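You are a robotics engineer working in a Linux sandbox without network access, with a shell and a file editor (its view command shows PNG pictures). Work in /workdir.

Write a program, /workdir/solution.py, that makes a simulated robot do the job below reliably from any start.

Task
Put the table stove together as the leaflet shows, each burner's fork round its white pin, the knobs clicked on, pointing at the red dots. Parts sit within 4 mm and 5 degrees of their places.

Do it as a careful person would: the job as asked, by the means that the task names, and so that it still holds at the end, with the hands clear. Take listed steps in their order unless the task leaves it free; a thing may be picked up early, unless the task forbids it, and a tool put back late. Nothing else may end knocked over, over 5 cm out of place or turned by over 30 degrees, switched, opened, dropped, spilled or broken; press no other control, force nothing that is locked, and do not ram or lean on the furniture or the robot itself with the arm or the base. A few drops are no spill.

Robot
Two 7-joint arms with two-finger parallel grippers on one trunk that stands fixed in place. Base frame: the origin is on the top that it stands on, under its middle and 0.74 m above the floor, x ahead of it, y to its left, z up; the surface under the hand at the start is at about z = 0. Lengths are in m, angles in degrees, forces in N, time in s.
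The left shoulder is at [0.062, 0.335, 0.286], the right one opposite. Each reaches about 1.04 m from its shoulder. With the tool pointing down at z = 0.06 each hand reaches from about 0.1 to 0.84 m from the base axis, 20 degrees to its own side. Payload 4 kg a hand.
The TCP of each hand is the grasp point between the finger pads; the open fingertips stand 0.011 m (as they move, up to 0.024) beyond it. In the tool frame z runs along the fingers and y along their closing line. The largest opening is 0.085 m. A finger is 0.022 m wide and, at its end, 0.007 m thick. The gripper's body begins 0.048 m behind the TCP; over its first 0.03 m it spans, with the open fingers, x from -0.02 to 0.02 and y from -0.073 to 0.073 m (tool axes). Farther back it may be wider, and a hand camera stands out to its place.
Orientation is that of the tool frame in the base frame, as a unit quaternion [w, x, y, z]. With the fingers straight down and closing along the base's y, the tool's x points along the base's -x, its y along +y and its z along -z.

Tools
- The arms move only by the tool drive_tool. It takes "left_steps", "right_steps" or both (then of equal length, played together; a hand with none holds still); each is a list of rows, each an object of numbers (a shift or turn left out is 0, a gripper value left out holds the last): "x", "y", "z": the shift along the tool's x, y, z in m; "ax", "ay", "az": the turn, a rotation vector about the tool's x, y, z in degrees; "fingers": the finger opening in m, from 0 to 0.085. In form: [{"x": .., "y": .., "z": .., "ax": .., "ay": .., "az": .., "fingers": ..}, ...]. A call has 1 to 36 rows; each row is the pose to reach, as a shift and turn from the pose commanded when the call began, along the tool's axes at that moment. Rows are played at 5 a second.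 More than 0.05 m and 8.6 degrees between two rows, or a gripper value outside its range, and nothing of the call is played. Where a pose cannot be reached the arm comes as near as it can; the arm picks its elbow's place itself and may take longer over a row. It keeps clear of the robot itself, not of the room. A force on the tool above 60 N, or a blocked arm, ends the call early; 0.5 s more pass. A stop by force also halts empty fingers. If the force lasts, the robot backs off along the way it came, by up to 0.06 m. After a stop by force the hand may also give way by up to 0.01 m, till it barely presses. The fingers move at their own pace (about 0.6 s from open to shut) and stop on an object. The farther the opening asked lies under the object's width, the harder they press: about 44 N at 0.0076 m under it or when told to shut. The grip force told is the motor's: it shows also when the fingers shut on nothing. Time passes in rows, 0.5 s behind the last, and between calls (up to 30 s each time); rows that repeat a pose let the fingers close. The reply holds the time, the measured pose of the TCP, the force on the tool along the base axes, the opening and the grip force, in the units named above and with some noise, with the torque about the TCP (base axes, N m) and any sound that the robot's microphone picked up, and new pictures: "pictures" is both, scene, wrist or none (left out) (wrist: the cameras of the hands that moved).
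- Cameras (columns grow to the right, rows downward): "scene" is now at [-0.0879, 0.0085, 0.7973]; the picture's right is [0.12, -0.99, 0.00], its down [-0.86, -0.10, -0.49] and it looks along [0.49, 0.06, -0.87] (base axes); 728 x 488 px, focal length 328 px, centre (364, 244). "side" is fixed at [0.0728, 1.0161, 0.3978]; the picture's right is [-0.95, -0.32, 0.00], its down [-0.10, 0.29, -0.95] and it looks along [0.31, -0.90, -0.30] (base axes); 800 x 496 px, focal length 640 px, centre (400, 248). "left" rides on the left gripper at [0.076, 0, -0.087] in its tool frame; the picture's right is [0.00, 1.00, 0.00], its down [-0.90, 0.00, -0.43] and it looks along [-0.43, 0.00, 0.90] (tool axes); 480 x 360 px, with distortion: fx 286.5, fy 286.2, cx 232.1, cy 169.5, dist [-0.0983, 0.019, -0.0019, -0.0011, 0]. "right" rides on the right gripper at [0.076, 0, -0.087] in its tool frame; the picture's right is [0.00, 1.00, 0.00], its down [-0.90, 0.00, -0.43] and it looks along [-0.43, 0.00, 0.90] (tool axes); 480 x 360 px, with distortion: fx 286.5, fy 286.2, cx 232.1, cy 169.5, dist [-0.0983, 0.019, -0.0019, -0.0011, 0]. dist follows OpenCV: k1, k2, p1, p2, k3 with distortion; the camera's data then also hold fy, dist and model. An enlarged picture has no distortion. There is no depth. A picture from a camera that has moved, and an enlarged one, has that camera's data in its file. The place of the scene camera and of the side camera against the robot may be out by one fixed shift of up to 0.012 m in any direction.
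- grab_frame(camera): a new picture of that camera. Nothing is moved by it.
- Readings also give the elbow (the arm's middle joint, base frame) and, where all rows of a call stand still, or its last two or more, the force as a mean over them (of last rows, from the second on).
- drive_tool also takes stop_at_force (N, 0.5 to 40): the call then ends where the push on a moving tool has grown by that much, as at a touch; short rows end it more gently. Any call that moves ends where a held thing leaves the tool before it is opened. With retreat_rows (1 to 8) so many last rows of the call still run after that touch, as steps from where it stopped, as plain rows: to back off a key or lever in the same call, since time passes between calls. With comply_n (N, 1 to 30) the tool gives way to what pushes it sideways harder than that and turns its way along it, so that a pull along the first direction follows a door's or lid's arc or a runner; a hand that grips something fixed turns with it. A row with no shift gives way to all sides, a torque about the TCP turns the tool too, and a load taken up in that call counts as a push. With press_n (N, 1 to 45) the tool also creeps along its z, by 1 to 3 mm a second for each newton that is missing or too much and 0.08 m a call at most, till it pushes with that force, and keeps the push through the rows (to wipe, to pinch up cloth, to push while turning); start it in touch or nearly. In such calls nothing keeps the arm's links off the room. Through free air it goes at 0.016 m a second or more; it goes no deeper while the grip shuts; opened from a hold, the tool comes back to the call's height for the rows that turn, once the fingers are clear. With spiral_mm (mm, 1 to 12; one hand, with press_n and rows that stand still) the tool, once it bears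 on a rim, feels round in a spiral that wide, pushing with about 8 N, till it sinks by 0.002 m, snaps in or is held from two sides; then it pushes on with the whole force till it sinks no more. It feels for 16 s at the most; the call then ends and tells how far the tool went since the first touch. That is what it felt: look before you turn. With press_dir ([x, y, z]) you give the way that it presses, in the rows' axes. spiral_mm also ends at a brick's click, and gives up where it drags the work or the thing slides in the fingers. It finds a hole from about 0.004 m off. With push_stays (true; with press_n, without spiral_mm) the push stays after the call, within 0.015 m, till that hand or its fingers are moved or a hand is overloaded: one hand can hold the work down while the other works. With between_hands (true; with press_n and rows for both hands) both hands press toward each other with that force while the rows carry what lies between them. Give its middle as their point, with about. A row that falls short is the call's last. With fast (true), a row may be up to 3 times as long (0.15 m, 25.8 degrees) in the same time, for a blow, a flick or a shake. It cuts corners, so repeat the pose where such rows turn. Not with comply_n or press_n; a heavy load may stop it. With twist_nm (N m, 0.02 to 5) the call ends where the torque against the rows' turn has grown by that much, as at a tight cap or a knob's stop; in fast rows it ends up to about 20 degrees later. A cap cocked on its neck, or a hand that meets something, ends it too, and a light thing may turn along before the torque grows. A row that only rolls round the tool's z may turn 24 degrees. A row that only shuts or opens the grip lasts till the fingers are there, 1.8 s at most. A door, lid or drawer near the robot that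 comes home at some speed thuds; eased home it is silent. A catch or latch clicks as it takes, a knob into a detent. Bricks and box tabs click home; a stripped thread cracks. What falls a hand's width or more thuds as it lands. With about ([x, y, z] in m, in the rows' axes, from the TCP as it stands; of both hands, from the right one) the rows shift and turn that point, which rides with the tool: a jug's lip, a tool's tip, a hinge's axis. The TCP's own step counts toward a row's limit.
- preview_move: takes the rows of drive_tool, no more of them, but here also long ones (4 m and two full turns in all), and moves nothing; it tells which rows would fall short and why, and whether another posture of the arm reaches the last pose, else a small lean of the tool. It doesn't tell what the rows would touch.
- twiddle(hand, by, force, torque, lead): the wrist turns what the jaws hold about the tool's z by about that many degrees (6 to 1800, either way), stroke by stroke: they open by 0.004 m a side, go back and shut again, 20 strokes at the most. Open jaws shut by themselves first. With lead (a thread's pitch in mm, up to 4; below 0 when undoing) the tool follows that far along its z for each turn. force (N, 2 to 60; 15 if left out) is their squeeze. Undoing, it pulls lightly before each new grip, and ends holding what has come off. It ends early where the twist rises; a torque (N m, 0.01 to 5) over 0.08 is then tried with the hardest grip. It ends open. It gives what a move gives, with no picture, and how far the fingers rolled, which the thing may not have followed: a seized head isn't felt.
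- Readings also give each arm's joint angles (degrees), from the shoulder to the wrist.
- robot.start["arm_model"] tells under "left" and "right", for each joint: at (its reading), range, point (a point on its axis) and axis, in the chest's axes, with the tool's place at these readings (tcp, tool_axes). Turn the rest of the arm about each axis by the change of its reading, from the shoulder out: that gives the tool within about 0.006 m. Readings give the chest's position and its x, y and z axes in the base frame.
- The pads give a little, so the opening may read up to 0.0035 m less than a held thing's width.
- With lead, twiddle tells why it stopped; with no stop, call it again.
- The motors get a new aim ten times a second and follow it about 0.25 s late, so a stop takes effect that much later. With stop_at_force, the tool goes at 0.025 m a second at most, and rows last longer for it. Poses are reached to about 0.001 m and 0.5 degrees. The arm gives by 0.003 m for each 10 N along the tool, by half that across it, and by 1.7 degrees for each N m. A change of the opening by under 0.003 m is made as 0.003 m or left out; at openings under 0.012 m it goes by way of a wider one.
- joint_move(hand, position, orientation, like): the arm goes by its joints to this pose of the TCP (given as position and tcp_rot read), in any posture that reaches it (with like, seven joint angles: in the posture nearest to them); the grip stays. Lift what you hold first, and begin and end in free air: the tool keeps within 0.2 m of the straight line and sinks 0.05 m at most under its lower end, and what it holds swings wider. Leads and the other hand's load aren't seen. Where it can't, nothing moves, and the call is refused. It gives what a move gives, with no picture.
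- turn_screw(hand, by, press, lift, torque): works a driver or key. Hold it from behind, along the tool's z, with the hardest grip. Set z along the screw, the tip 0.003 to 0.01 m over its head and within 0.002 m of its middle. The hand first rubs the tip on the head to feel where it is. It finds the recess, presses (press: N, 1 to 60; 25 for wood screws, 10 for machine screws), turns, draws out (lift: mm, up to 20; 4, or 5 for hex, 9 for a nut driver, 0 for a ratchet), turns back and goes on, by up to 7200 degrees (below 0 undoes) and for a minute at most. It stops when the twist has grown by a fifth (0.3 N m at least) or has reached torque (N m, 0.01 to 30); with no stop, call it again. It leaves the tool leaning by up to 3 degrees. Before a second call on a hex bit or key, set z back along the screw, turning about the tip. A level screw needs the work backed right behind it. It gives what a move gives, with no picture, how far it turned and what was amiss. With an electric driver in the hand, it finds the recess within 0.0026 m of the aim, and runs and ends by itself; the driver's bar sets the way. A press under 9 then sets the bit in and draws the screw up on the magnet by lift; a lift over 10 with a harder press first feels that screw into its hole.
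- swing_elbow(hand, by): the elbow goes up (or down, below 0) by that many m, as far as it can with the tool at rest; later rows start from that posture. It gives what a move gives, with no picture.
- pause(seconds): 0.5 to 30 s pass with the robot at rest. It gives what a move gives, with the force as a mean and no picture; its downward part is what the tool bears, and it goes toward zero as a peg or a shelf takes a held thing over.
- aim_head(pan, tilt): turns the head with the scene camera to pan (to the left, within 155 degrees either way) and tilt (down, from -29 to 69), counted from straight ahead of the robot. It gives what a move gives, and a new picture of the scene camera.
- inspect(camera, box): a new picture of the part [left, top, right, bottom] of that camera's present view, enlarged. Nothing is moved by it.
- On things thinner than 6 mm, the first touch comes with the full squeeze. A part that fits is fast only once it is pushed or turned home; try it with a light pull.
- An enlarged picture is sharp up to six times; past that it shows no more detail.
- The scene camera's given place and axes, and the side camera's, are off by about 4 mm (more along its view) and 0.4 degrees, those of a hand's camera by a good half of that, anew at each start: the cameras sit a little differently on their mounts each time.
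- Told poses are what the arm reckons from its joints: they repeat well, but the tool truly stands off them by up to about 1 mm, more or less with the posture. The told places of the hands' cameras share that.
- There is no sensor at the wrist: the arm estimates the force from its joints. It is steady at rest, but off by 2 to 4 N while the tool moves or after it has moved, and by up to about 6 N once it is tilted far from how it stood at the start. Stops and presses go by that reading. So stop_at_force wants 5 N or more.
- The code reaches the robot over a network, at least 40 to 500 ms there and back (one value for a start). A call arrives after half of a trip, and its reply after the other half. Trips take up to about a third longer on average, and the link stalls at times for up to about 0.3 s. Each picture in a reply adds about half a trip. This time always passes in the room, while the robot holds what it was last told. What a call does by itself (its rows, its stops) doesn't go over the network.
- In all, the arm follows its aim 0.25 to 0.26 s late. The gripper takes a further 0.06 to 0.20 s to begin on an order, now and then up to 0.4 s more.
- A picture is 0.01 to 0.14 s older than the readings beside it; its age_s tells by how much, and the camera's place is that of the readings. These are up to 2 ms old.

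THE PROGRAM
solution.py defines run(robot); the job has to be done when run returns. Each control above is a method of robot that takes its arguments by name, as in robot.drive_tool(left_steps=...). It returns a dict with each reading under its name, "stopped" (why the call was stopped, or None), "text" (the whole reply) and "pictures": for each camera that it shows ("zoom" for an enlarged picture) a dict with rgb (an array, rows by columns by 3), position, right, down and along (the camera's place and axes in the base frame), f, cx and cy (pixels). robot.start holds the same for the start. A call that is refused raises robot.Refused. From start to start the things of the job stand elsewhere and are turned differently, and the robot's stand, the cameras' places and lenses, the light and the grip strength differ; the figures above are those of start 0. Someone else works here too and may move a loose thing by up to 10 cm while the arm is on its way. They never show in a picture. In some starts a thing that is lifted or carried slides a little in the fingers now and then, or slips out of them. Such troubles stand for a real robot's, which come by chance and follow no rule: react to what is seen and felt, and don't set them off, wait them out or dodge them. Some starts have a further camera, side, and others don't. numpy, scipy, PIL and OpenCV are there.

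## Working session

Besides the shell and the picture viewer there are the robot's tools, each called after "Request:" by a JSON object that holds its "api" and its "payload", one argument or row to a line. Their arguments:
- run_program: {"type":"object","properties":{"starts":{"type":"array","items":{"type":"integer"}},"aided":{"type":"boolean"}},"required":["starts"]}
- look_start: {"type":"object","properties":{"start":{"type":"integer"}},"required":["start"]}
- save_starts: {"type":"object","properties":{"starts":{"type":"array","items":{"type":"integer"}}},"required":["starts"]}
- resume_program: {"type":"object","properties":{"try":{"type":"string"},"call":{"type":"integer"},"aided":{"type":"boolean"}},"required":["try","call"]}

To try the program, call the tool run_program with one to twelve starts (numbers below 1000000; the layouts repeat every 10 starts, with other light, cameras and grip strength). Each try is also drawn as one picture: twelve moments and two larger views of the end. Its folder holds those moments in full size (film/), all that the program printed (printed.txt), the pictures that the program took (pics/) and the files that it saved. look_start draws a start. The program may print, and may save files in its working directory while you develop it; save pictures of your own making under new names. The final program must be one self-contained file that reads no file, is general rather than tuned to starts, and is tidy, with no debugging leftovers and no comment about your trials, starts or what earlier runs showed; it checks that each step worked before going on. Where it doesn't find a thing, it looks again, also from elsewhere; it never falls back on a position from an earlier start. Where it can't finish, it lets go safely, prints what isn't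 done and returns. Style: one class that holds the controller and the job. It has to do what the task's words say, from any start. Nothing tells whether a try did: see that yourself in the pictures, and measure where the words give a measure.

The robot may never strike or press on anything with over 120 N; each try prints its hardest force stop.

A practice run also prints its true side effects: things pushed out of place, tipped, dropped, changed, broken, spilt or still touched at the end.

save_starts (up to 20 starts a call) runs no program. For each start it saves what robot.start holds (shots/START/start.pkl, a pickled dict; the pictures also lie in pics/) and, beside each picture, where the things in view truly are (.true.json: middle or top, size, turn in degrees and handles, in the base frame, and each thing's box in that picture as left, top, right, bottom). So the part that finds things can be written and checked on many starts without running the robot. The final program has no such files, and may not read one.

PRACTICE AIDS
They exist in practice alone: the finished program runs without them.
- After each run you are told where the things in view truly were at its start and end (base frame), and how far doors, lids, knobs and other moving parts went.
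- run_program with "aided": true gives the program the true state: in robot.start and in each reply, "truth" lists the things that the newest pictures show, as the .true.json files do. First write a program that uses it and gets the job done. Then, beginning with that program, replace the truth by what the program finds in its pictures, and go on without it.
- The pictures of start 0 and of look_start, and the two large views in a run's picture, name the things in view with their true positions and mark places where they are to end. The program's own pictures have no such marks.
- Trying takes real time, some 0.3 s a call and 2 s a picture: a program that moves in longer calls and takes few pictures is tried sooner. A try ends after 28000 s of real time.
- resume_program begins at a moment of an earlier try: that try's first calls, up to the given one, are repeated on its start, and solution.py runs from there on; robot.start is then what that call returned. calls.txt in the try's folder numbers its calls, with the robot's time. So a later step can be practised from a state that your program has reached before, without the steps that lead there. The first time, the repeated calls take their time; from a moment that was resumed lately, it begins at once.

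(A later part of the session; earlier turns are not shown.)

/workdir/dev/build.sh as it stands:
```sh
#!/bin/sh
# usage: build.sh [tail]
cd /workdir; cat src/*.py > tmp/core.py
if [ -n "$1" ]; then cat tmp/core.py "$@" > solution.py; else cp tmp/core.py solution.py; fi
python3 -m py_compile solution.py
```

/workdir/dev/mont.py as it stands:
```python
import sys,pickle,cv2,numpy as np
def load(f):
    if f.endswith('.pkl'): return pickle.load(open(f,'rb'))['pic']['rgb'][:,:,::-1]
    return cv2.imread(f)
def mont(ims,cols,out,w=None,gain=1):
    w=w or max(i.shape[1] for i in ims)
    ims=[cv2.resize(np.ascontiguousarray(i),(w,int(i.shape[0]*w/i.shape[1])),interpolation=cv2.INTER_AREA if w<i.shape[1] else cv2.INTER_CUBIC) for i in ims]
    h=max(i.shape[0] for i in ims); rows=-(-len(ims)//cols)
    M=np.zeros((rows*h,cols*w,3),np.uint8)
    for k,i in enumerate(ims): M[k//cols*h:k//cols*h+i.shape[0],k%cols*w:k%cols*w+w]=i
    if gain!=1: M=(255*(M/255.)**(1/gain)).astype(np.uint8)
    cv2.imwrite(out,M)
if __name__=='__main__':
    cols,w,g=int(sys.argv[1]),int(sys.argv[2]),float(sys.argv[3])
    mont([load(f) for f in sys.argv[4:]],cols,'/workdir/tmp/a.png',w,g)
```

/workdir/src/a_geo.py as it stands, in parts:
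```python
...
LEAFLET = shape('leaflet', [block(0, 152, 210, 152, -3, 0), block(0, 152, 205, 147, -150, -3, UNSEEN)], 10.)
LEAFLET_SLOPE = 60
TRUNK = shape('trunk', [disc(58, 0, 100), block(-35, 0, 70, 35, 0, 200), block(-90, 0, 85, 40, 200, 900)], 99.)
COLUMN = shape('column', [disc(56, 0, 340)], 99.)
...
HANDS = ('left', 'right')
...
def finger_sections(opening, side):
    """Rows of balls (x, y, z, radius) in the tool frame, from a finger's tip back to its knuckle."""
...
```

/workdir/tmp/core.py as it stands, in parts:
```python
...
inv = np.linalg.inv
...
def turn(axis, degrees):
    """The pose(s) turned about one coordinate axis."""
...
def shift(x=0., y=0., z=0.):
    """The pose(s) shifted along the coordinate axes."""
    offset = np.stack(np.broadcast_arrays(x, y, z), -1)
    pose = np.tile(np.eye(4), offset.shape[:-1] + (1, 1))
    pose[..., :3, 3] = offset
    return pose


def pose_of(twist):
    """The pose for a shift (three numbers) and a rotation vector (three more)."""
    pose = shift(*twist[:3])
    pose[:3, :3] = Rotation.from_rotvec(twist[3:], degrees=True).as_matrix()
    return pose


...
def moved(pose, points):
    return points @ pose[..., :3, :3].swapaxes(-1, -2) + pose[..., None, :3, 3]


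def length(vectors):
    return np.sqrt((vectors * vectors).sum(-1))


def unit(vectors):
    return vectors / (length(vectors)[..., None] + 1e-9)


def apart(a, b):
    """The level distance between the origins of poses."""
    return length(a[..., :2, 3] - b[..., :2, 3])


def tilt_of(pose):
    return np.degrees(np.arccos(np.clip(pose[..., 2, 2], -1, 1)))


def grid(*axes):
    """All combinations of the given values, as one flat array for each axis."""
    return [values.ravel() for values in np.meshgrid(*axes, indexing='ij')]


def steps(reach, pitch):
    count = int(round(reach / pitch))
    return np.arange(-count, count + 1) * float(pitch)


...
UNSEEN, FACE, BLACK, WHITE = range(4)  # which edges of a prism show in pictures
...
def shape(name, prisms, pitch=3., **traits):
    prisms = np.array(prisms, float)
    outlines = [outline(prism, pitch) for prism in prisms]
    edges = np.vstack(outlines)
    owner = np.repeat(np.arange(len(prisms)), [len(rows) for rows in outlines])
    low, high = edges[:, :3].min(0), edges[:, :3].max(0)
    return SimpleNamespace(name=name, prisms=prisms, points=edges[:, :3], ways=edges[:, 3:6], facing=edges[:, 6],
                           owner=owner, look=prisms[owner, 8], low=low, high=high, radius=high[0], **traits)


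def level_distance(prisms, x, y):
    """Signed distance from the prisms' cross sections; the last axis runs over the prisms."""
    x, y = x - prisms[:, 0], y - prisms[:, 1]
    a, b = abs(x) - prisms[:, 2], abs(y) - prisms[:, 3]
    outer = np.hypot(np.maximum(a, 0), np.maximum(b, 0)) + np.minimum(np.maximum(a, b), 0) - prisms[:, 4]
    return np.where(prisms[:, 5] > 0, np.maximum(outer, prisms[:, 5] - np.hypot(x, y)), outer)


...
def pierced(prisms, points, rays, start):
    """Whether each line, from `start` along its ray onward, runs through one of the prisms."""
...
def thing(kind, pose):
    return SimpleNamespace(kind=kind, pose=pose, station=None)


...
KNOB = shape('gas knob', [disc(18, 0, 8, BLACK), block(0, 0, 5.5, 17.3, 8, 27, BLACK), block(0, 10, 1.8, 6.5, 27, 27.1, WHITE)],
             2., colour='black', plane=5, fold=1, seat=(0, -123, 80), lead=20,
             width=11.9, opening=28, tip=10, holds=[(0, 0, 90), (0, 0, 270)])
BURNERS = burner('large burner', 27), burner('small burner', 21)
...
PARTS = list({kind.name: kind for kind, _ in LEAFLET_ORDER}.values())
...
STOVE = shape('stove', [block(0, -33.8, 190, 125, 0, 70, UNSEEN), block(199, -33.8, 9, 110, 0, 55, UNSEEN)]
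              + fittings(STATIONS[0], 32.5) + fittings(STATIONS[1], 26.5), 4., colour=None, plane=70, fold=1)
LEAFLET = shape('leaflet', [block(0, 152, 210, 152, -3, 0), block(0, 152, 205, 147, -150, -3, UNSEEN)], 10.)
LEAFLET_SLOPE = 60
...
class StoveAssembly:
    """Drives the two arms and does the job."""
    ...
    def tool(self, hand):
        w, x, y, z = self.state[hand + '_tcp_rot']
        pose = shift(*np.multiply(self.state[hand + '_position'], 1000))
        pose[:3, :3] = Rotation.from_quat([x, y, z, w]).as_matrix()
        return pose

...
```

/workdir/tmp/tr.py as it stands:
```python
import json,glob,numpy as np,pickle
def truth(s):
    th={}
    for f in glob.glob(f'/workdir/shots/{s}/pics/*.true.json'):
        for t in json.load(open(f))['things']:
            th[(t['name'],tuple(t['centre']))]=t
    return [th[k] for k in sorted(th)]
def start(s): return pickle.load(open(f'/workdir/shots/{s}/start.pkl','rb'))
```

View /workdir/tmp/a.png

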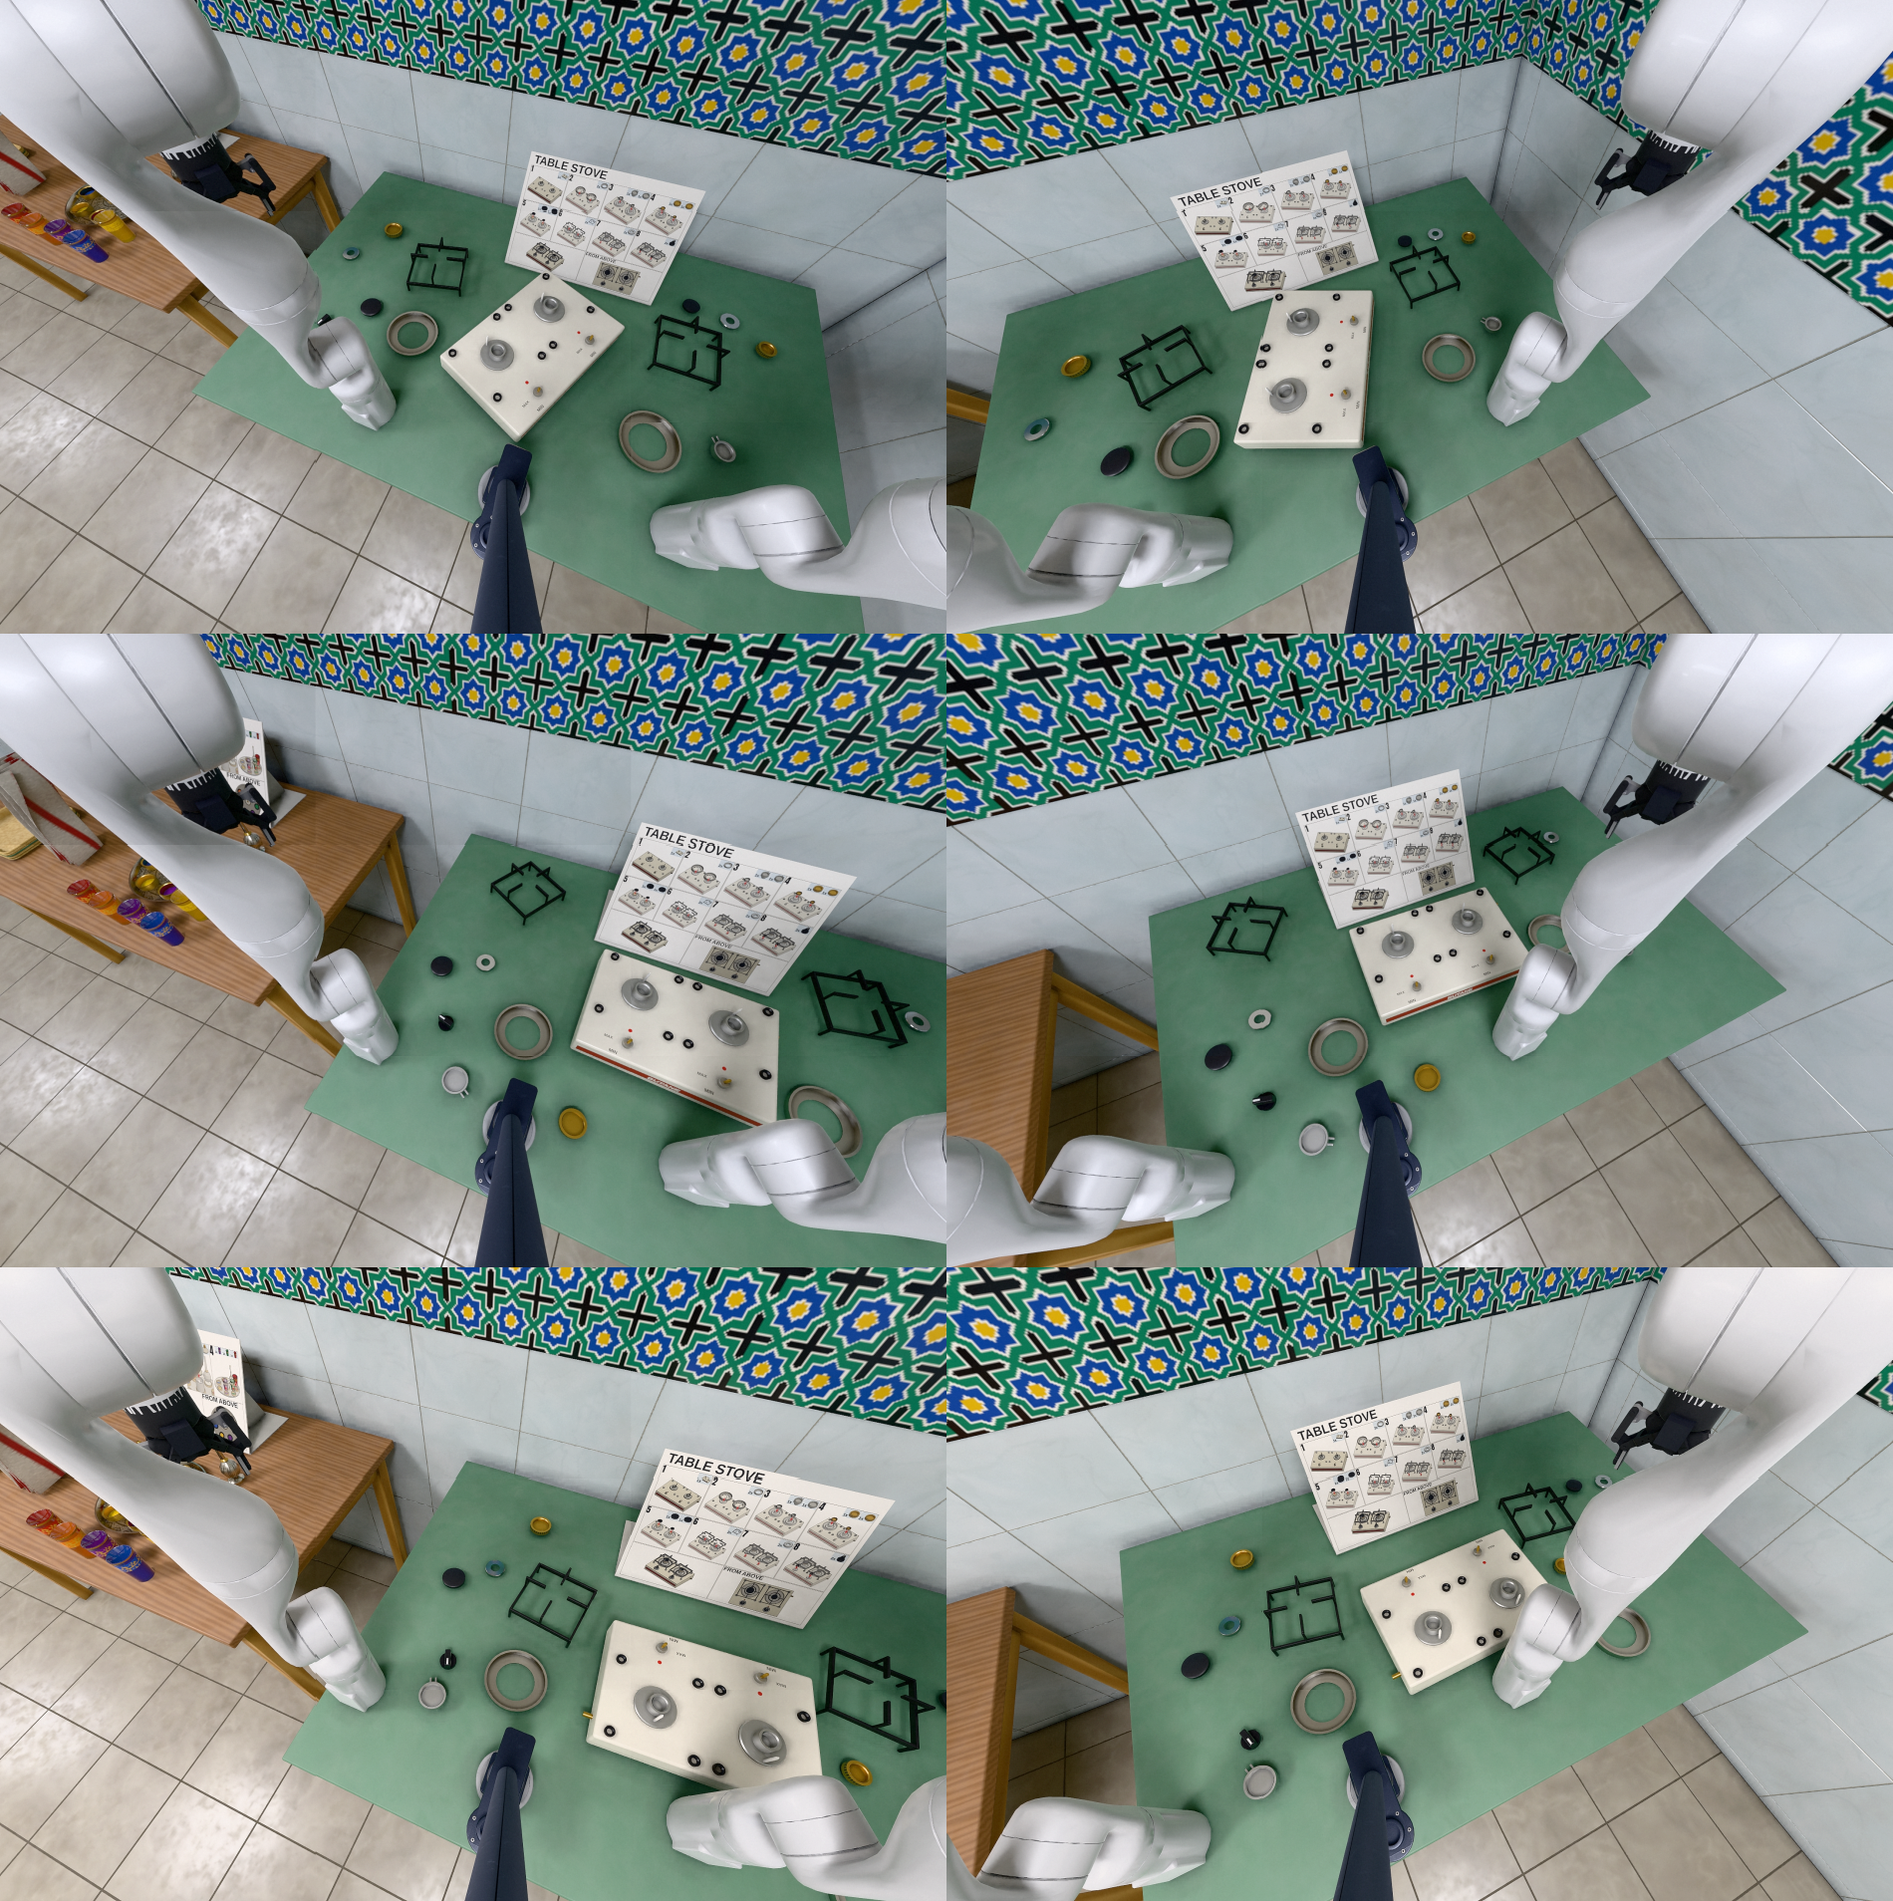

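```bash
cd /workdir; cat > src/b_see.py <<'EOF'

# ---------------------------------------------------------------- pictures

FAINTEST_EDGE = .045  # change of colour for each pixel, as a share of the brightness


def slopes(rgb):
    """The colour gradients, a weight that evens out brightness, and the edges' doubled directions."""
    smooth = cv2.GaussianBlur(rgb, (0, 0), .8)
    gx, gy = (cv2.Sobel(smooth, -1, *order, scale=1 / 8) for order in ((1, 0), (0, 1)))
    weight = 1 / (cv2.GaussianBlur(rgb.mean(2), (0, 0), 2) + 30)
    xx, yy, xy = (gx * gx).sum(2), (gy * gy).sum(2), (gx * gy).sum(2)
    field = np.dstack([yy - xx, -2 * xy]) / (xx + yy + (1.5 * FAINTEST_EDGE / weight) ** 2)[..., None]
    return gx, gy, weight, field


def view_of(picture, mount):
    """A picture prepared for matching. `mount` is the correction of its camera's given place."""
    pose = shift(*1000 * np.asarray(picture['position']))
    pose[:3, :3] = Rotation.from_matrix(np.transpose([picture[axis] for axis in ('right', 'down', 'along')])).as_matrix()
    rgb = picture['rgb'].astype(np.float32)
    gx, gy, weight, field = slopes(rgb)
    free = np.zeros(rgb.shape[:2], np.uint8)
    free[3:-3, 3:-3] = 1
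    return SimpleNamespace(pose=pose @ mount, f=picture['f'], centre=np.array([picture['cx'], picture['cy']]) - .5,
                           rgb=rgb, gx=gx, gy=gy, weight=weight, field=field, free=free)


def pixels(view, points, camera=None):
    local = moved(inv(view.pose if camera is None else camera), points)
    return local[..., :2] / np.maximum(local[..., 2:], 1) * view.f + view.centre


def pixel_size(view, points):
    return np.maximum(moved(inv(view.pose), points)[..., 2], 1) / view.f


def lookup(image, spots):
    """The pixels nearest to the spots; the picture's border stands for all that lies outside."""
    rows, columns = image.shape[:2]
    return image[np.clip(spots[..., 1] + .5, 0, rows - 1).astype(int), np.clip(spots[..., 0] + .5, 0, columns - 1).astype(int)]


def blank_out(view, balls):
    """Marks as hidden what lies behind the hull of these balls (x, y, z, radius)."""
    circle = turn(Z, np.arange(0, 360, 30))[:, :2, 0]
    radii = balls[:, 3] / pixel_size(view, balls[:, :3]) + 3
    rim = pixels(view, balls[:, :3])[:, None] + radii[:, None, None] * circle
    cv2.fillConvexPoly(view.free, cv2.convexHull(np.clip(rim, -9999, 9999).reshape(-1, 2).astype(np.int32)), 0)


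def in_sight(view, points, others):
    """Which points lie in the picture with neither the fingers nor one of the other things before them."""
    seen = lookup(view.free, pixels(view, points)) > 0
    for other in others:
        local = moved(inv(other.pose), np.vstack([points[seen], view.pose[:3, 3]]))
        seen[seen] = ~pierced(other.kind.prisms, local[:-1], unit(local[-1] - local[:-1]), 1.5)
    return seen


def visible_edges(view, kind, pose, others=()):
    """The edge points that should show: rims of faces turned to the camera, and black prisms' contours.

    Returns their places and directions in the kind's frame, and which side of each is the brighter.
    """
    rays = unit((inv(pose) @ view.pose)[:3, 3] - kind.points)
    index = np.flatnonzero(np.where(kind.look == BLACK, True, (kind.look != UNSEEN) & (kind.facing * rays[:, 2] > .15)))
    index = index[in_sight(view, moved(pose, kind.points[index]), [thing(kind, pose), *others])]
    points, ways, rays, look = kind.points[index], kind.ways[index], rays[index], kind.look[index]
    side = unit(np.cross(ways, rays))
    black = kind.prisms[kind.prisms[:, 8] == BLACK]
    contour = pierced(black, points - .4 * side, rays, -999) * 1. - pierced(black, points + .4 * side, rays, -999)
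    keep = ((look != BLACK) | (contour != 0)) & (abs((ways * rays).sum(1)) < .93)
    return points[keep], ways[keep], np.select([look == BLACK, look == WHITE], [contour, -1.], 0)[keep]


def projected(view, poses, points, ways):
    spots = pixels(view, moved(poses, points))
    return spots, unit(pixels(view, moved(poses, points + .5 * ways)) - spots)


def doubled(ways):
    return np.stack([ways[..., 0] ** 2 - ways[..., 1] ** 2, 2 * ways[..., 0] * ways[..., 1]], -1)


def agreement(view, edges, poses, blur):
    """For each pose, how well each edge point lies on an edge of the picture that runs the same way."""
    spots, ways = projected(view, poses, *edges[:2])
    field = cv2.GaussianBlur(view.field, (0, 0), blur) if blur > .5 else view.field
    return (lookup(field, spots) * doubled(ways)).sum(-1) * lookup(view.free, spots)


def nearest_edges(view, pose, edges, reach):
    """Looks across each edge point for the picture's edge. Returns its pixel, the normal and whether it is there."""
    spots, ways = projected(view, pose, *edges[:2])
    normals = ways[:, ::-1] * (-1, 1)
    offsets = steps(reach + 1, .5)
    probe = (spots[:, None] + offsets[:, None] * normals[:, None]).astype(np.float32)
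    gx, gy = (cv2.remap(image, probe, None, cv2.INTER_CUBIC) for image in (view.gx, view.gy))
    across, along = (gx * axis[:, None, :1] + gy * axis[:, None, 1:] for axis in (normals, ways))
    size = length(across)
    strength = (size - length(along)) * lookup(view.weight, probe)
    strength *= np.where(across.sum(2) * edges[2][:, None] < 0, .4, 1)
    peak = (size >= np.roll(size, 1, 1)) & (size > np.roll(size, -1, 1)) & (strength > FAINTEST_EDGE)
    peak[:, [0, -1]] = False
    merit = np.where(peak, np.sqrt(abs(strength)) * np.exp(-(offsets / reach) ** 2), 0)
    best, row = np.clip(merit.argmax(1), 1, len(offsets) - 2), np.arange(len(spots))
    before, at, after = (size[row, best + i] for i in (-1, 0, 1))
    offset = offsets[best] + .25 * np.clip((before - after) / (before - 2 * at + after - 1e-6), -1, 1)
    return spots + offset[:, None] * normals, normals, peak.any(1)


def adjust(views, kind, place, spread, reaches, others=()):
    """Fits a kind's edges to the views by robust least squares.

    `place(x)` gives the thing's pose and a correction of the cameras for the unknowns x, whose
    likely sizes are `spread`. `reaches` tell how far to look for edges in each round.
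    """
    spread = np.array(spread, float)
    x = np.zeros(len(spread))
    for reach in reaches:
        pose, mount = place(x)
        pairs = []
        for view in views:
            seen = SimpleNamespace(**{**vars(view), 'pose': view.pose @ mount})
            edges = visible_edges(seen, kind, pose, others)
            if len(edges[0]):
                span = max(reach / np.median(pixel_size(seen, moved(pose, edges[0]))), 1.5)
                spots, normals, there = nearest_edges(seen, pose, edges, span)
                pairs.append((view, edges[0][there], spots[there], normals[there], span))
        if not pairs:
            break

        def misses(x):
            pose, mount = place(x)
            return np.concatenate([((pixels(view, moved(pose, points), view.pose @ mount) - spots) * normals).sum(1)
                                   for view, points, spots, normals, _ in pairs])

        scale = np.concatenate([np.full(len(points), span / 3) for _, points, _, _, span in pairs])
        miss = misses(x)
        slope = np.transpose([(misses(x + .01 * change) - miss) / .01 for change in np.diag(spread)])
        step = np.zeros(len(x))
        for _ in range(6):
            weighted = slope.T * (.3 / (scale ** 2 + (miss + slope @ step) ** 2))
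            step = -np.linalg.solve(weighted @ slope + np.eye(len(x)), weighted @ miss + x / np.maximum(spread, 1e-9))
        x = x + step * spread
    return x


def sighting(view, kind, pose, others=()):
    """A thing at this pose, with the share of its visible edges that the picture bears out."""
    found = thing(kind, pose)
    edges = visible_edges(view, kind, pose, others)
    found.count, found.share, found.shown = len(edges[0]), 0., 0.
    if found.count > 8:
        found.pixel = float(np.median(pixel_size(view, moved(pose, edges[0]))))
        slack = max(.55 / found.pixel, 1.)
        spots, _, there = nearest_edges(view, pose, edges, slack)
        found.share = np.mean(there & (length(spots - pixels(view, moved(pose, edges[0]))) < slack))
        found.shown = in_sight(view, moved(pose, kind.points[::5]), others).mean()
    found.evidence = found.count * kind.pitch * (found.share - .45)
    return found


def refined(view, kind, pose, spread, reaches, others=()):
    x = adjust([view], kind, lambda x: (pose @ pose_of(x), np.eye(4)), spread, reaches, others)
    return sighting(view, kind, pose @ pose_of(x), others)


def best_of(view, kind, pose, changes, pitch, others=()):
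    """Of the changes of a pose, the one that suits the picture best, and how well."""
    edges = visible_edges(view, kind, pose, others)
    if not len(edges[0]):
        return 0., pose
    blur = .4 * pitch / np.median(pixel_size(view, moved(pose, edges[0])))
    scores = (agreement(view, edges, pose @ changes, blur) - .4).sum(-1)
    return scores.max(), pose @ changes[scores.argmax()]


def settle(view, kind, pose, reach, turns=(0,), others=()):
    """Finds a level thing that lies within `reach` of a pose and is turned by about one of `turns`."""
    pitch = max(reach / 4, 1.)
    changes = shift(*grid(steps(reach, pitch), steps(reach, pitch)))
    tries = [best_of(view, kind, pose @ turn(Z, angle), changes, pitch, others) for angle in turns]
    pose = max(tries, key=lambda attempt: attempt[0])[1]
    return refined(view, kind, pose, (4, 4, 0, 0, 0, 5 * bool(kind.fold)), (pitch + 1, 1.5, 1, .7), others)


def plan_view(view, image, area, level, pitch):
    """The image as seen from above on the plane at `level`, over area = (x0, y0, x1, y1)."""
    to_camera = inv(view.pose) @ shift(area[0], area[1], level)
    lens = np.array([[view.f, 0, view.centre[0]], [0, view.f, view.centre[1]], [0, 0, 1]])
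    size = tuple(int((area[i + 2] - area[i]) / pitch) + 1 for i in (0, 1))
    return cv2.warpPerspective(image, lens @ to_camera[:3, [0, 1, 3]] * (pitch, pitch, 1), size,
                               flags=cv2.INTER_LINEAR | cv2.WARP_INVERSE_MAP)


def candidates(view, kind, area, level, count):
    """Poses in the area at which the kind's main outline may lie, best first."""
    size = kind.high[0] - kind.low[0]
    pitch, z = (4. if size > 140 else 1.5), level + kind.plane
    area = np.add(area, np.multiply((-1, -1, 1, 1), size / 2))
    pixel = float(np.median(pixel_size(view, np.array([[*area[:2], z], [*area[2:], z]]))))
    rgb = cv2.GaussianBlur(view.rgb, (0, 0), np.clip(.4 * pitch / pixel, .3, 4))
    field = slopes(plan_view(view, rgb, area, z, pitch))[3] * plan_view(view, view.free, area, z, pitch)[..., None]
    low, high = kind.prisms[kind.owner, 6:8].T
    cut = (low <= kind.plane) & (kind.plane <= high) & (kind.facing > 0)
    half = int(length(kind.points[:, :2]).max() / pitch) + 2
    angles = np.arange(0, 360 / kind.fold, 500 / size ** .8) if size > 140 else [0]
    scores = []
    for angle in angles:
        spots = np.round(moved(turn(Z, angle), kind.points[cut])[:, :2] / pitch).astype(int) + half
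        kernel = np.zeros((2 * half + 1, 2 * half + 1, 2), np.float32)
        np.add.at(kernel, (spots[:, 1], spots[:, 0]), doubled(moved(turn(Z, angle), kind.ways[cut])) / cut.sum())
        scores.append(sum(cv2.filter2D(field[..., i], -1, kernel[..., i], borderType=cv2.BORDER_CONSTANT) for i in (0, 1)))
    score, which = np.max(scores, 0), np.argmax(scores, 0)
    poses = []
    while len(poses) < count and score.max() > .2:
        row, column = np.unravel_index(score.argmax(), score.shape)
        poses.append(shift(area[0] + column * pitch, area[1] + row * pitch, level) @ turn(Z, angles[which[row, column]]))
        cv2.circle(score, (int(column), int(row)), int(size / pitch / 3), 0, -1)
    return poses


def greenness(rgb):
    red, green, blue = np.moveaxis(np.log(rgb + 8), -1, 0)
    return np.minimum(green - (red + blue) / 2, 2 * (green - red))


def colour_fits(view, kind, pose):
    """Whether the top faces have the kind's colour."""
    x, y = grid(*[np.linspace(-kind.radius, kind.radius, 31)] * 2)
    inside = level_distance(kind.prisms, x[:, None], y[:, None]) < -1.2
    top = np.where(inside, kind.prisms[:, 7], 0).max(1)
    spots = pixels(view, moved(pose, np.c_[x, y, top][inside.any(1)]))
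    colours = lookup(view.rgb, spots)[lookup(view.free, spots) > 0]
    if len(colours) < 5:
        return False
    brass = np.mean(colours[:, 0] + 5 > 1.6 * (colours[:, 2] + 5)) > .5
    if kind.colour == 'black':
        return not brass and np.percentile(colours.mean(1), 25) < .75 * np.median(view.rgb[::8, ::8])
    return brass == (kind.colour == 'brass') and (kind.colour == 'chrome' or np.median(greenness(colours)) < .12)


def recognise(view, kind, pose, reach, others=()):
    """The part of this kind that stands about there, turned any way, or None."""
    if kind.fold == 4:
        found = settle(view, kind, pose, reach + 8, steps(9, 3), others)
    else:
        found = settle(view, kind, pose, reach, np.arange(0, 360, 15) if kind is KNOB else (0,), others)
        if kind in BURNERS and found.share > .4:
            found = settle(view, kind, found.pose, 0, np.arange(0, 360, 5), others)
    return found if found.share > .6 and found.shown > .45 and colour_fits(view, kind, found.pose) else None


def parts_in(view, kinds, area, others):
    """The parts that stand on the table within the area; where two readings overlap the stronger counts."""
    found = []
    for kind in kinds:
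        for pose in candidates(view, kind, area, 0, 3 if kind.radius > 60 else 6):
            if in_sight(view, moved(pose, kind.points[::9]), others).mean() > .4:
                found.append(recognise(view, kind, pose, 3, others))
    kept = []
    for part in sorted(filter(None, found), key=lambda part: -part.evidence):
        if not any(overlap(part, other) for other in kept):
            kept.append(part)
    return kept


def overlap(a, b):
    return apart(a.pose, b.pose) < .75 * (a.kind.radius + b.kind.radius) and abs(a.pose[2, 3] - b.pose[2, 3]) < 30


def find_table(views):
    """The pose and the half sizes of the green top, with x pointing away from the robot."""
    area, pitch, green = (-400, -1300, 1150, 1300), 5, 0
    for view in views:
        green |= (plan_view(view, greenness(cv2.GaussianBlur(view.rgb, (0, 0), 1)), area, 0, pitch) > .1).astype(np.uint8)
    _, labels, stats, _ = cv2.connectedComponentsWithStats(cv2.morphologyEx(green, cv2.MORPH_OPEN, np.ones((9, 9))))
    large = np.flatnonzero(stats[1:, cv2.CC_STAT_AREA] > (150 / pitch) ** 2) + 1
    if not len(large):
        return None
    spots = np.argwhere(np.isin(labels, large))[:, ::-1] * pitch + area[:2]
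    centre, size, angle = cv2.minAreaRect(spots.astype(np.float32))
    quarters = round(angle / 90)
    return SimpleNamespace(pose=shift(*centre) @ turn(Z, angle - 90 * quarters), half=np.roll(size, quarters) / 2)


def find_leaflet(view, table, others):
    """The leaflet's board, which stands on the table and faces the robot."""
    upright = turn(Z, -90) @ turn(X, LEAFLET_SLOPE)
    x, y = grid(steps(table.half[0] - 150, 8), steps(table.half[1] - 200, 8))
    edges = LEAFLET.points[LEAFLET.facing > 0][:240:2], LEAFLET.ways[LEAFLET.facing > 0][:240:2]
    edges = [part[:int(((LEAFLET.owner == 0) & (LEAFLET.facing > 0)).sum()) // 2] for part in edges]
    tries = []
    for angle in steps(12, 3):
        poses = table.pose @ shift(x, y) @ turn(Z, angle) @ upright
        scores = agreement(view, edges, poses, 1.2).mean(-1)
        tries.append((scores.max(), poses[scores.argmax()] @ inv(upright)))
    foot = max(tries, key=lambda attempt: attempt[0])[1]
    x = adjust([view], LEAFLET, lambda x: (foot @ pose_of(x) @ upright, np.eye(4)), (9, 9, 4, 0, 2, 2), (10, 6, 4), others)
    return sighting(view, LEAFLET, foot @ pose_of(x) @ upright, others)
EOF
sed -i 's/owner=owner, look=prisms\[owner, 8\], low=low/owner=owner, look=prisms[owner, 8], pitch=pitch, low=low/' src/a_geo.py
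cat > dev/viz.py <<'EOF'
import sys,pickle,time,glob,json; sys.path[:0]=['/workdir/tmp','/workdir/dev']
from core import *
import mont
np.set_printoptions(precision=1,suppress=True,linewidth=170)
def yaw(T): return np.degrees(np.arctan2(T[1,0],T[0,0]))
def desc(f): return None if f is None else f"{f.kind.name} {f.pose[:3,3].round(1)} y{yaw(f.pose):.1f} t{tilt_of(f.pose):.1f} sh{getattr(f,'share',0):.2f} vis{getattr(f,'shown',0):.2f} ev{getattr(f,'evidence',0):.0f}"
def draw(view,things,k=2,others=(),crop=None,gain=1.3):
    im=(255*(view.rgb[:,:,::-1]/255.)**(1/gain)); im[view.free==0]=im[view.free==0]*.6+np.array([0,0,70]); im=cv2.resize(im.astype(np.uint8),None,fx=k,fy=k,interpolation=cv2.INTER_CUBIC)
    for t in things:
        if t is None: continue
        e=visible_edges(view,t.kind,t.pose,others)
        if not len(e[0]): continue
        u=pixels(view,moved(t.pose,e[0])); sl=max(.55/np.median(pixel_size(view,moved(t.pose,e[0]))),1); s,_,th=nearest_edges(view,t.pose,e,sl); ok=th&(length(s-u)<sl)
        for p,o in zip((u+.5)*k-.5,ok): cv2.circle(im,(int(round(p[0])),int(round(p[1]))),int(k>=3),(255,0,255) if o else (0,255,255),-1)
    if crop is not None:
        c=(pixels(view,things[0].pose[None,:3,3])[0]*k).astype(int); im=np.pad(im,((crop,crop),(crop,crop),(0,0))); c=np.clip(c,0,np.array(im.shape[1::-1])-2*crop); im=im[c[1]:c[1]+2*crop,c[0]:c[0]+2*crop]
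    return im
def show(ims,cols,w): mont.mont(ims,cols,'/workdir/tmp/a.png',w)
KIND={k.name:k for k in PARTS}
def true_thing(t):
    T=shift(*np.multiply(t['centre'],1000))@turn(Z,t['yaw'])
    if t['name']=='table stove': return thing(STOVE,T@shift(-9,33.8,-56.5))
    if t['name']=='leaflet': return thing(LEAFLET,T@shift(0,-96.5,-132.5)@turn(X,60))
    k=KIND[t['name']]; return thing(k,T@shift(0,-5.5 if k in BURNERS else 0,-t['size'][2]*500))
EOF
dev/build.sh; cat > tmp/t2.py <<'EOF'
import sys; sys.path.insert(0,'/workdir/dev')
from viz import *
from tr import *
ims=[]
for s in (4,16,27):
    d=pickle.load(open(f'runs/009_start{s}/survey.pkl','rb'))
    vs=[view_of(p,np.eye(4)) for p,_ in d['scene']]
    tb=find_table(vs); print(tb.pose[:2,3],yaw(tb.pose),tb.half)
    print([desc(true_thing(t)) for t in truth(s%10) if t['name'] in('leaflet','table stove')])
    for v in vs:
        t=time.time(); c=candidates(v,STOVE,(100,-600,700,600),0,2); st=max([settle(v,STOVE,p,8,steps(4,2)) for p in c],key=lambda f:f.evidence); t1=time.time()
        lf=find_leaflet(v,tb,[st]); print(desc(st),desc(lf),round(t1-t,1),round(time.time()-t1,1))
        ims.append(draw(v,[st,lf])[200:800,300:1200])
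show(ims,3,660)
EOF
python3 tmp/t2.py
```

```text
[382.5  60. ] 0.0 [452.5 705. ]
['leaflet [586.5  -9.7   0.5] y-89.0 t60.0 sh0.00 vis0.00 ev0', 'stove [340.1  70.4   0.5] y-25.0 t0.0 sh0.00 vis0.00 ev0']
stove [342.3  74.    0. ] y-24.7 t0.0 sh0.83 vis1.00 ev563 leaflet [587.4  -5.8  -1.2] y-89.6 t60.7 sh1.00 vis0.95 ev721 5.0 1.7
stove [346.4  76.8   0. ] y-24.7 t0.0 sh0.85 vis1.00 ev581 leaflet [590.8  -3.1   1.9] y-90.1 t61.1 sh1.00 vis0.95 ev726 5.3 1.7
[ 340. -305.] 0.0 [450. 700.]
['leaflet [ 509.5 -270.3    0.5] y-91.0 t60.0 sh0.00 vis0.00 ev0', 'stove [ 350.2 -268.8    0.5] y-93.0 t0.0 sh0.00 vis0.00 ev0']
stove [ 361.1 -271.8    0. ] y-92.9 t0.0 sh0.83 vis1.00 ev558 leaflet [ 520.2 -274.     0.7] y-90.7 t61.4 sh0.95 vis1.00 ev700 4.4 1.7
stove [ 357.1 -275.     0. ] y-93.0 t0.0 sh0.79 vis1.00 ev497 leaflet [ 516.2 -277.7   -1.7] y-90.9 t61.2 sh1.00 vis1.00 ev770 4.5 1.7
[ 330.  -287.5] 0.0 [450.  697.5]
['leaflet [ 537.6 -308.4    0.5] y-88.0 t60.0 sh0.00 vis0.00 ev0', 'stove [ 220.7 -306.8    0.5] y93.0 t0.0 sh0.00 vis0.00 ev0']
stove [ 215.4 -301.5    0. ] y92.4 t0.0 sh0.85 vis1.00 ev586 leaflet [ 534.8 -304.2   -0.6] y-88.2 t60.9 sh0.99 vis1.00 ev760 4.4 1.9
stove [ 219.3 -295.9    0. ] y92.4 t0.0 sh0.81 vis1.00 ev532 leaflet [ 539.  -298.6   -0.4] y-88.4 t61.0 sh0.96 vis1.00 ev720 4.7 1.5
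```

View /workdir/tmp/a.png

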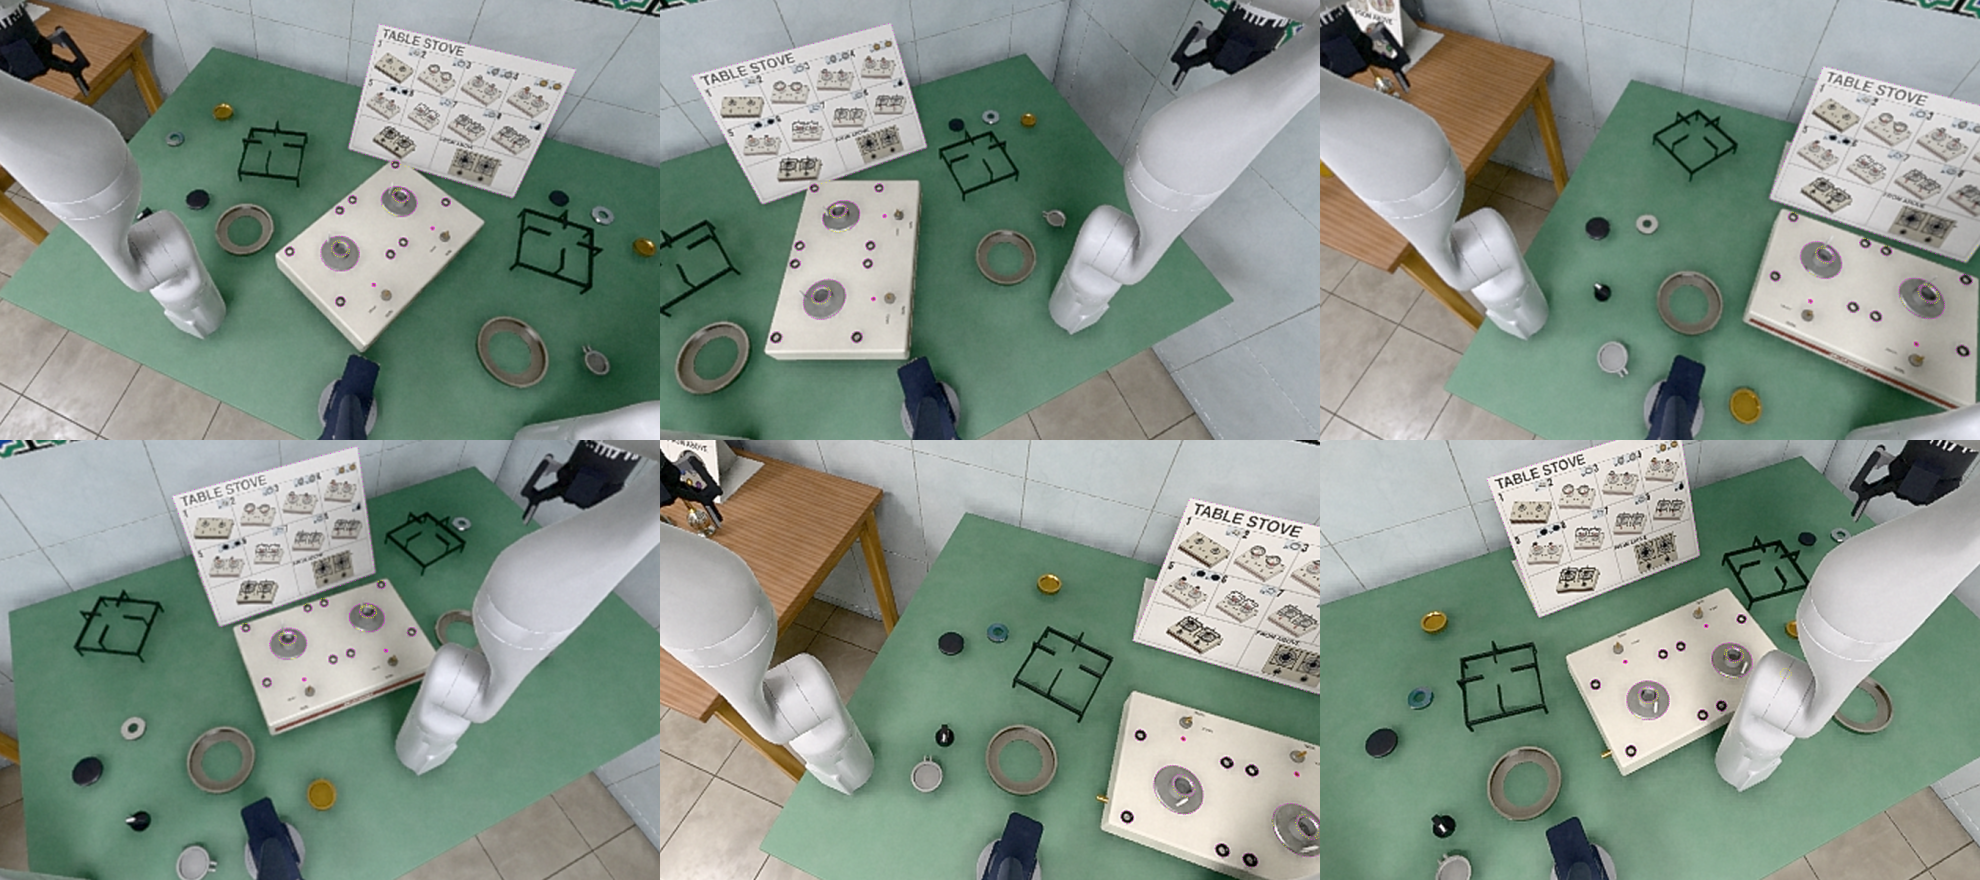

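```bash
cd /workdir; sed -i 's/^LEAFLET_SLOPE = 60/LEAFLET_SLOPE = 61/' src/a_geo.py; dev/build.sh; cat > tmp/t3.py <<'EOF'
import sys; sys.path.insert(0,'/workdir/dev')
from viz import *
from tr import *
def mask(v,T,w):
    for side in (1,-1):
        rows=finger_sections(w,side)+[np.array([(0,0,-72,26.)])]
        for a,b in zip(rows,rows[1:]):
            B=np.vstack([a,b]); B[:,:3]=moved(T,B[:,:3]); blank_out(v,B)
def area_of(v,others):
    x,y=grid(np.arange(-100,800,20.),np.arange(-1000,760,20.)); P=np.c_[x,y,0*x]
    ok=in_sight(v,P,others)&(pixel_size(v,P)<2.2); return (*P[ok,:2].min(0),*P[ok,:2].max(0))
def test(v,s):
    tt=[true_thing(t) for t in truth(s%10)]; others=[t for t in tt if t.kind in(STOVE,LEAFLET)]+[thing(TRUNK,np.eye(4))]+[thing(COLUMN,shift(60,y)) for y in(330,-330)]
    t0=time.time(); F=parts_in(v,PARTS,area_of(v,others),others); out=[]
    for t in tt:
        if t.kind in (STOVE,LEAFLET): continue
        vis=in_sight(v,moved(t.pose,t.kind.points),others).mean()
        m=[f for f in F if apart(f.pose,t.pose)<12 and f.kind is t.kind]
        if m:
            f=m[0]; f.ok=1; dy=(yaw(f.pose)-yaw(t.pose)+180/max(t.kind.fold,1))%(360/max(t.kind.fold,1))-180/max(t.kind.fold,1)
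            out.append(f"{t.kind.name[:1]}{t.kind.name[-6:]} {apart(f.pose,t.pose):.1f}"+(f"/{dy:.0f}" if t.kind.fold else '')+f" s{f.share:.2f}")
        elif vis>.5: out.append(f'MISS {t.kind.name} vis{vis:.2f} px{pixel_size(v,t.pose[None,:3,3])[0]:.1f}')
    out+=['FALSE '+desc(f) for f in F if not hasattr(f,'ok')]
    print(s,round(time.time()-t0,1),'; '.join(out)); return draw(v,F,others=others)
def T_of(d): T=shift(*d['pose'][0]*1000); T[:3,:3]=d['pose'][1]; return T
if __name__=='__main__':
  ims=[]
  for s in (4,16,27):
    d=pickle.load(open(f'runs/009_start{s}/survey.pkl','rb')); S=StoveAssembly(SimpleNamespace(start=d['state']))
    for h in HANDS:
        v=view_of(d['wrist'][h],np.eye(4)); mask(v,S.tool(h),85); ims.append(test(v,s))
  for n in ('v0','v2','v3','v4','p_pan_support0','p_pan_support1'):
    d=pickle.load(open(f'runs/006_start0/{n}.pkl','rb')); v=view_of(d['pic'],np.eye(4)); mask(v,T_of(d),85); ims.append(test(v,0))
  show(ims,4,500)
EOF
python3 tmp/t3.py
```

```text
4 5.7 dip pan 3.2 s0.89; gs knob 3.7/-1 s0.95; lburner 5.9/9 s0.75; ler cap 2.7 s0.89; pupport 2.6/0 s0.95
4 6.4 MISS drip pan vis0.71 px2.2; gs knob 2.7/-3 s0.85; pupport 3.6/-0 s0.92; MISS small burner vis1.00 px1.9; FALSE knob ring [ 247.4 -391.4    0. ] y0.0 t0.0 sh0.78 vis1.00 ev70
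16 6.6 MISS drip pan vis0.57 px2.5; gs knob 2.4/-0 s0.97; kb ring 5.1 s0.92; ler cap 9.3 s0.74; MISS large flame ring vis0.95 px2.9; FALSE small burner cap [ 64.4 144.3   0. ] y0.0 t0.0 sh0.80 vis0.70 ev32
16 4.1 MISS drip pan vis0.53 px2.6; dip pan 0.4 s0.91; MISS gas knob vis0.81 px2.9; MISS large burner vis0.62 px2.9; le ring 2.3 s0.79; sburner 0.4/-1 s0.99
27 6.2 MISS drip pan vis0.64 px2.5; gs knob 1.8/-5 s0.88; kb ring 2.9 s1.00; lburner 3.2/1 s0.82; ler cap 2.4 s0.97
27 2.8 MISS drip pan vis1.00 px1.8; MISS drip pan vis0.69 px2.7; MISS gas knob vis1.00 px2.9; MISS large burner vis0.56 px2.9; se ring 2.1 s1.00
0 3.8 MISS drip pan vis0.88 px1.5; dip pan 3.8 s0.72; kb ring 6.8 s0.89; kb ring 1.3 s0.86; le ring 2.1 s0.90
0 3.7 dip pan 6.9 s0.67; MISS gas knob vis0.92 px2.1; MISS large burner vis1.00 px2.1; le ring 5.3 s0.82
0 3.7 dip pan 7.2 s0.61; dip pan 1.4 s0.78; kb ring 6.6 s0.79; le ring 6.4 s0.89
0 2.9 dip pan 7.8 s0.60; dip pan 1.5 s0.78; kb ring 6.6 s0.79; le ring 6.6 s0.88; MISS small flame ring vis0.55 px1.7
0 3.2 pupport 3.2/-0 s0.88
0 3.7 MISS drip pan vis0.69 px1.1; gs knob 6.1/176 s0.71; kb ring 2.1 s0.88; lburner 7.0/-1 s0.69; pupport 3.1/-0 s0.66
```

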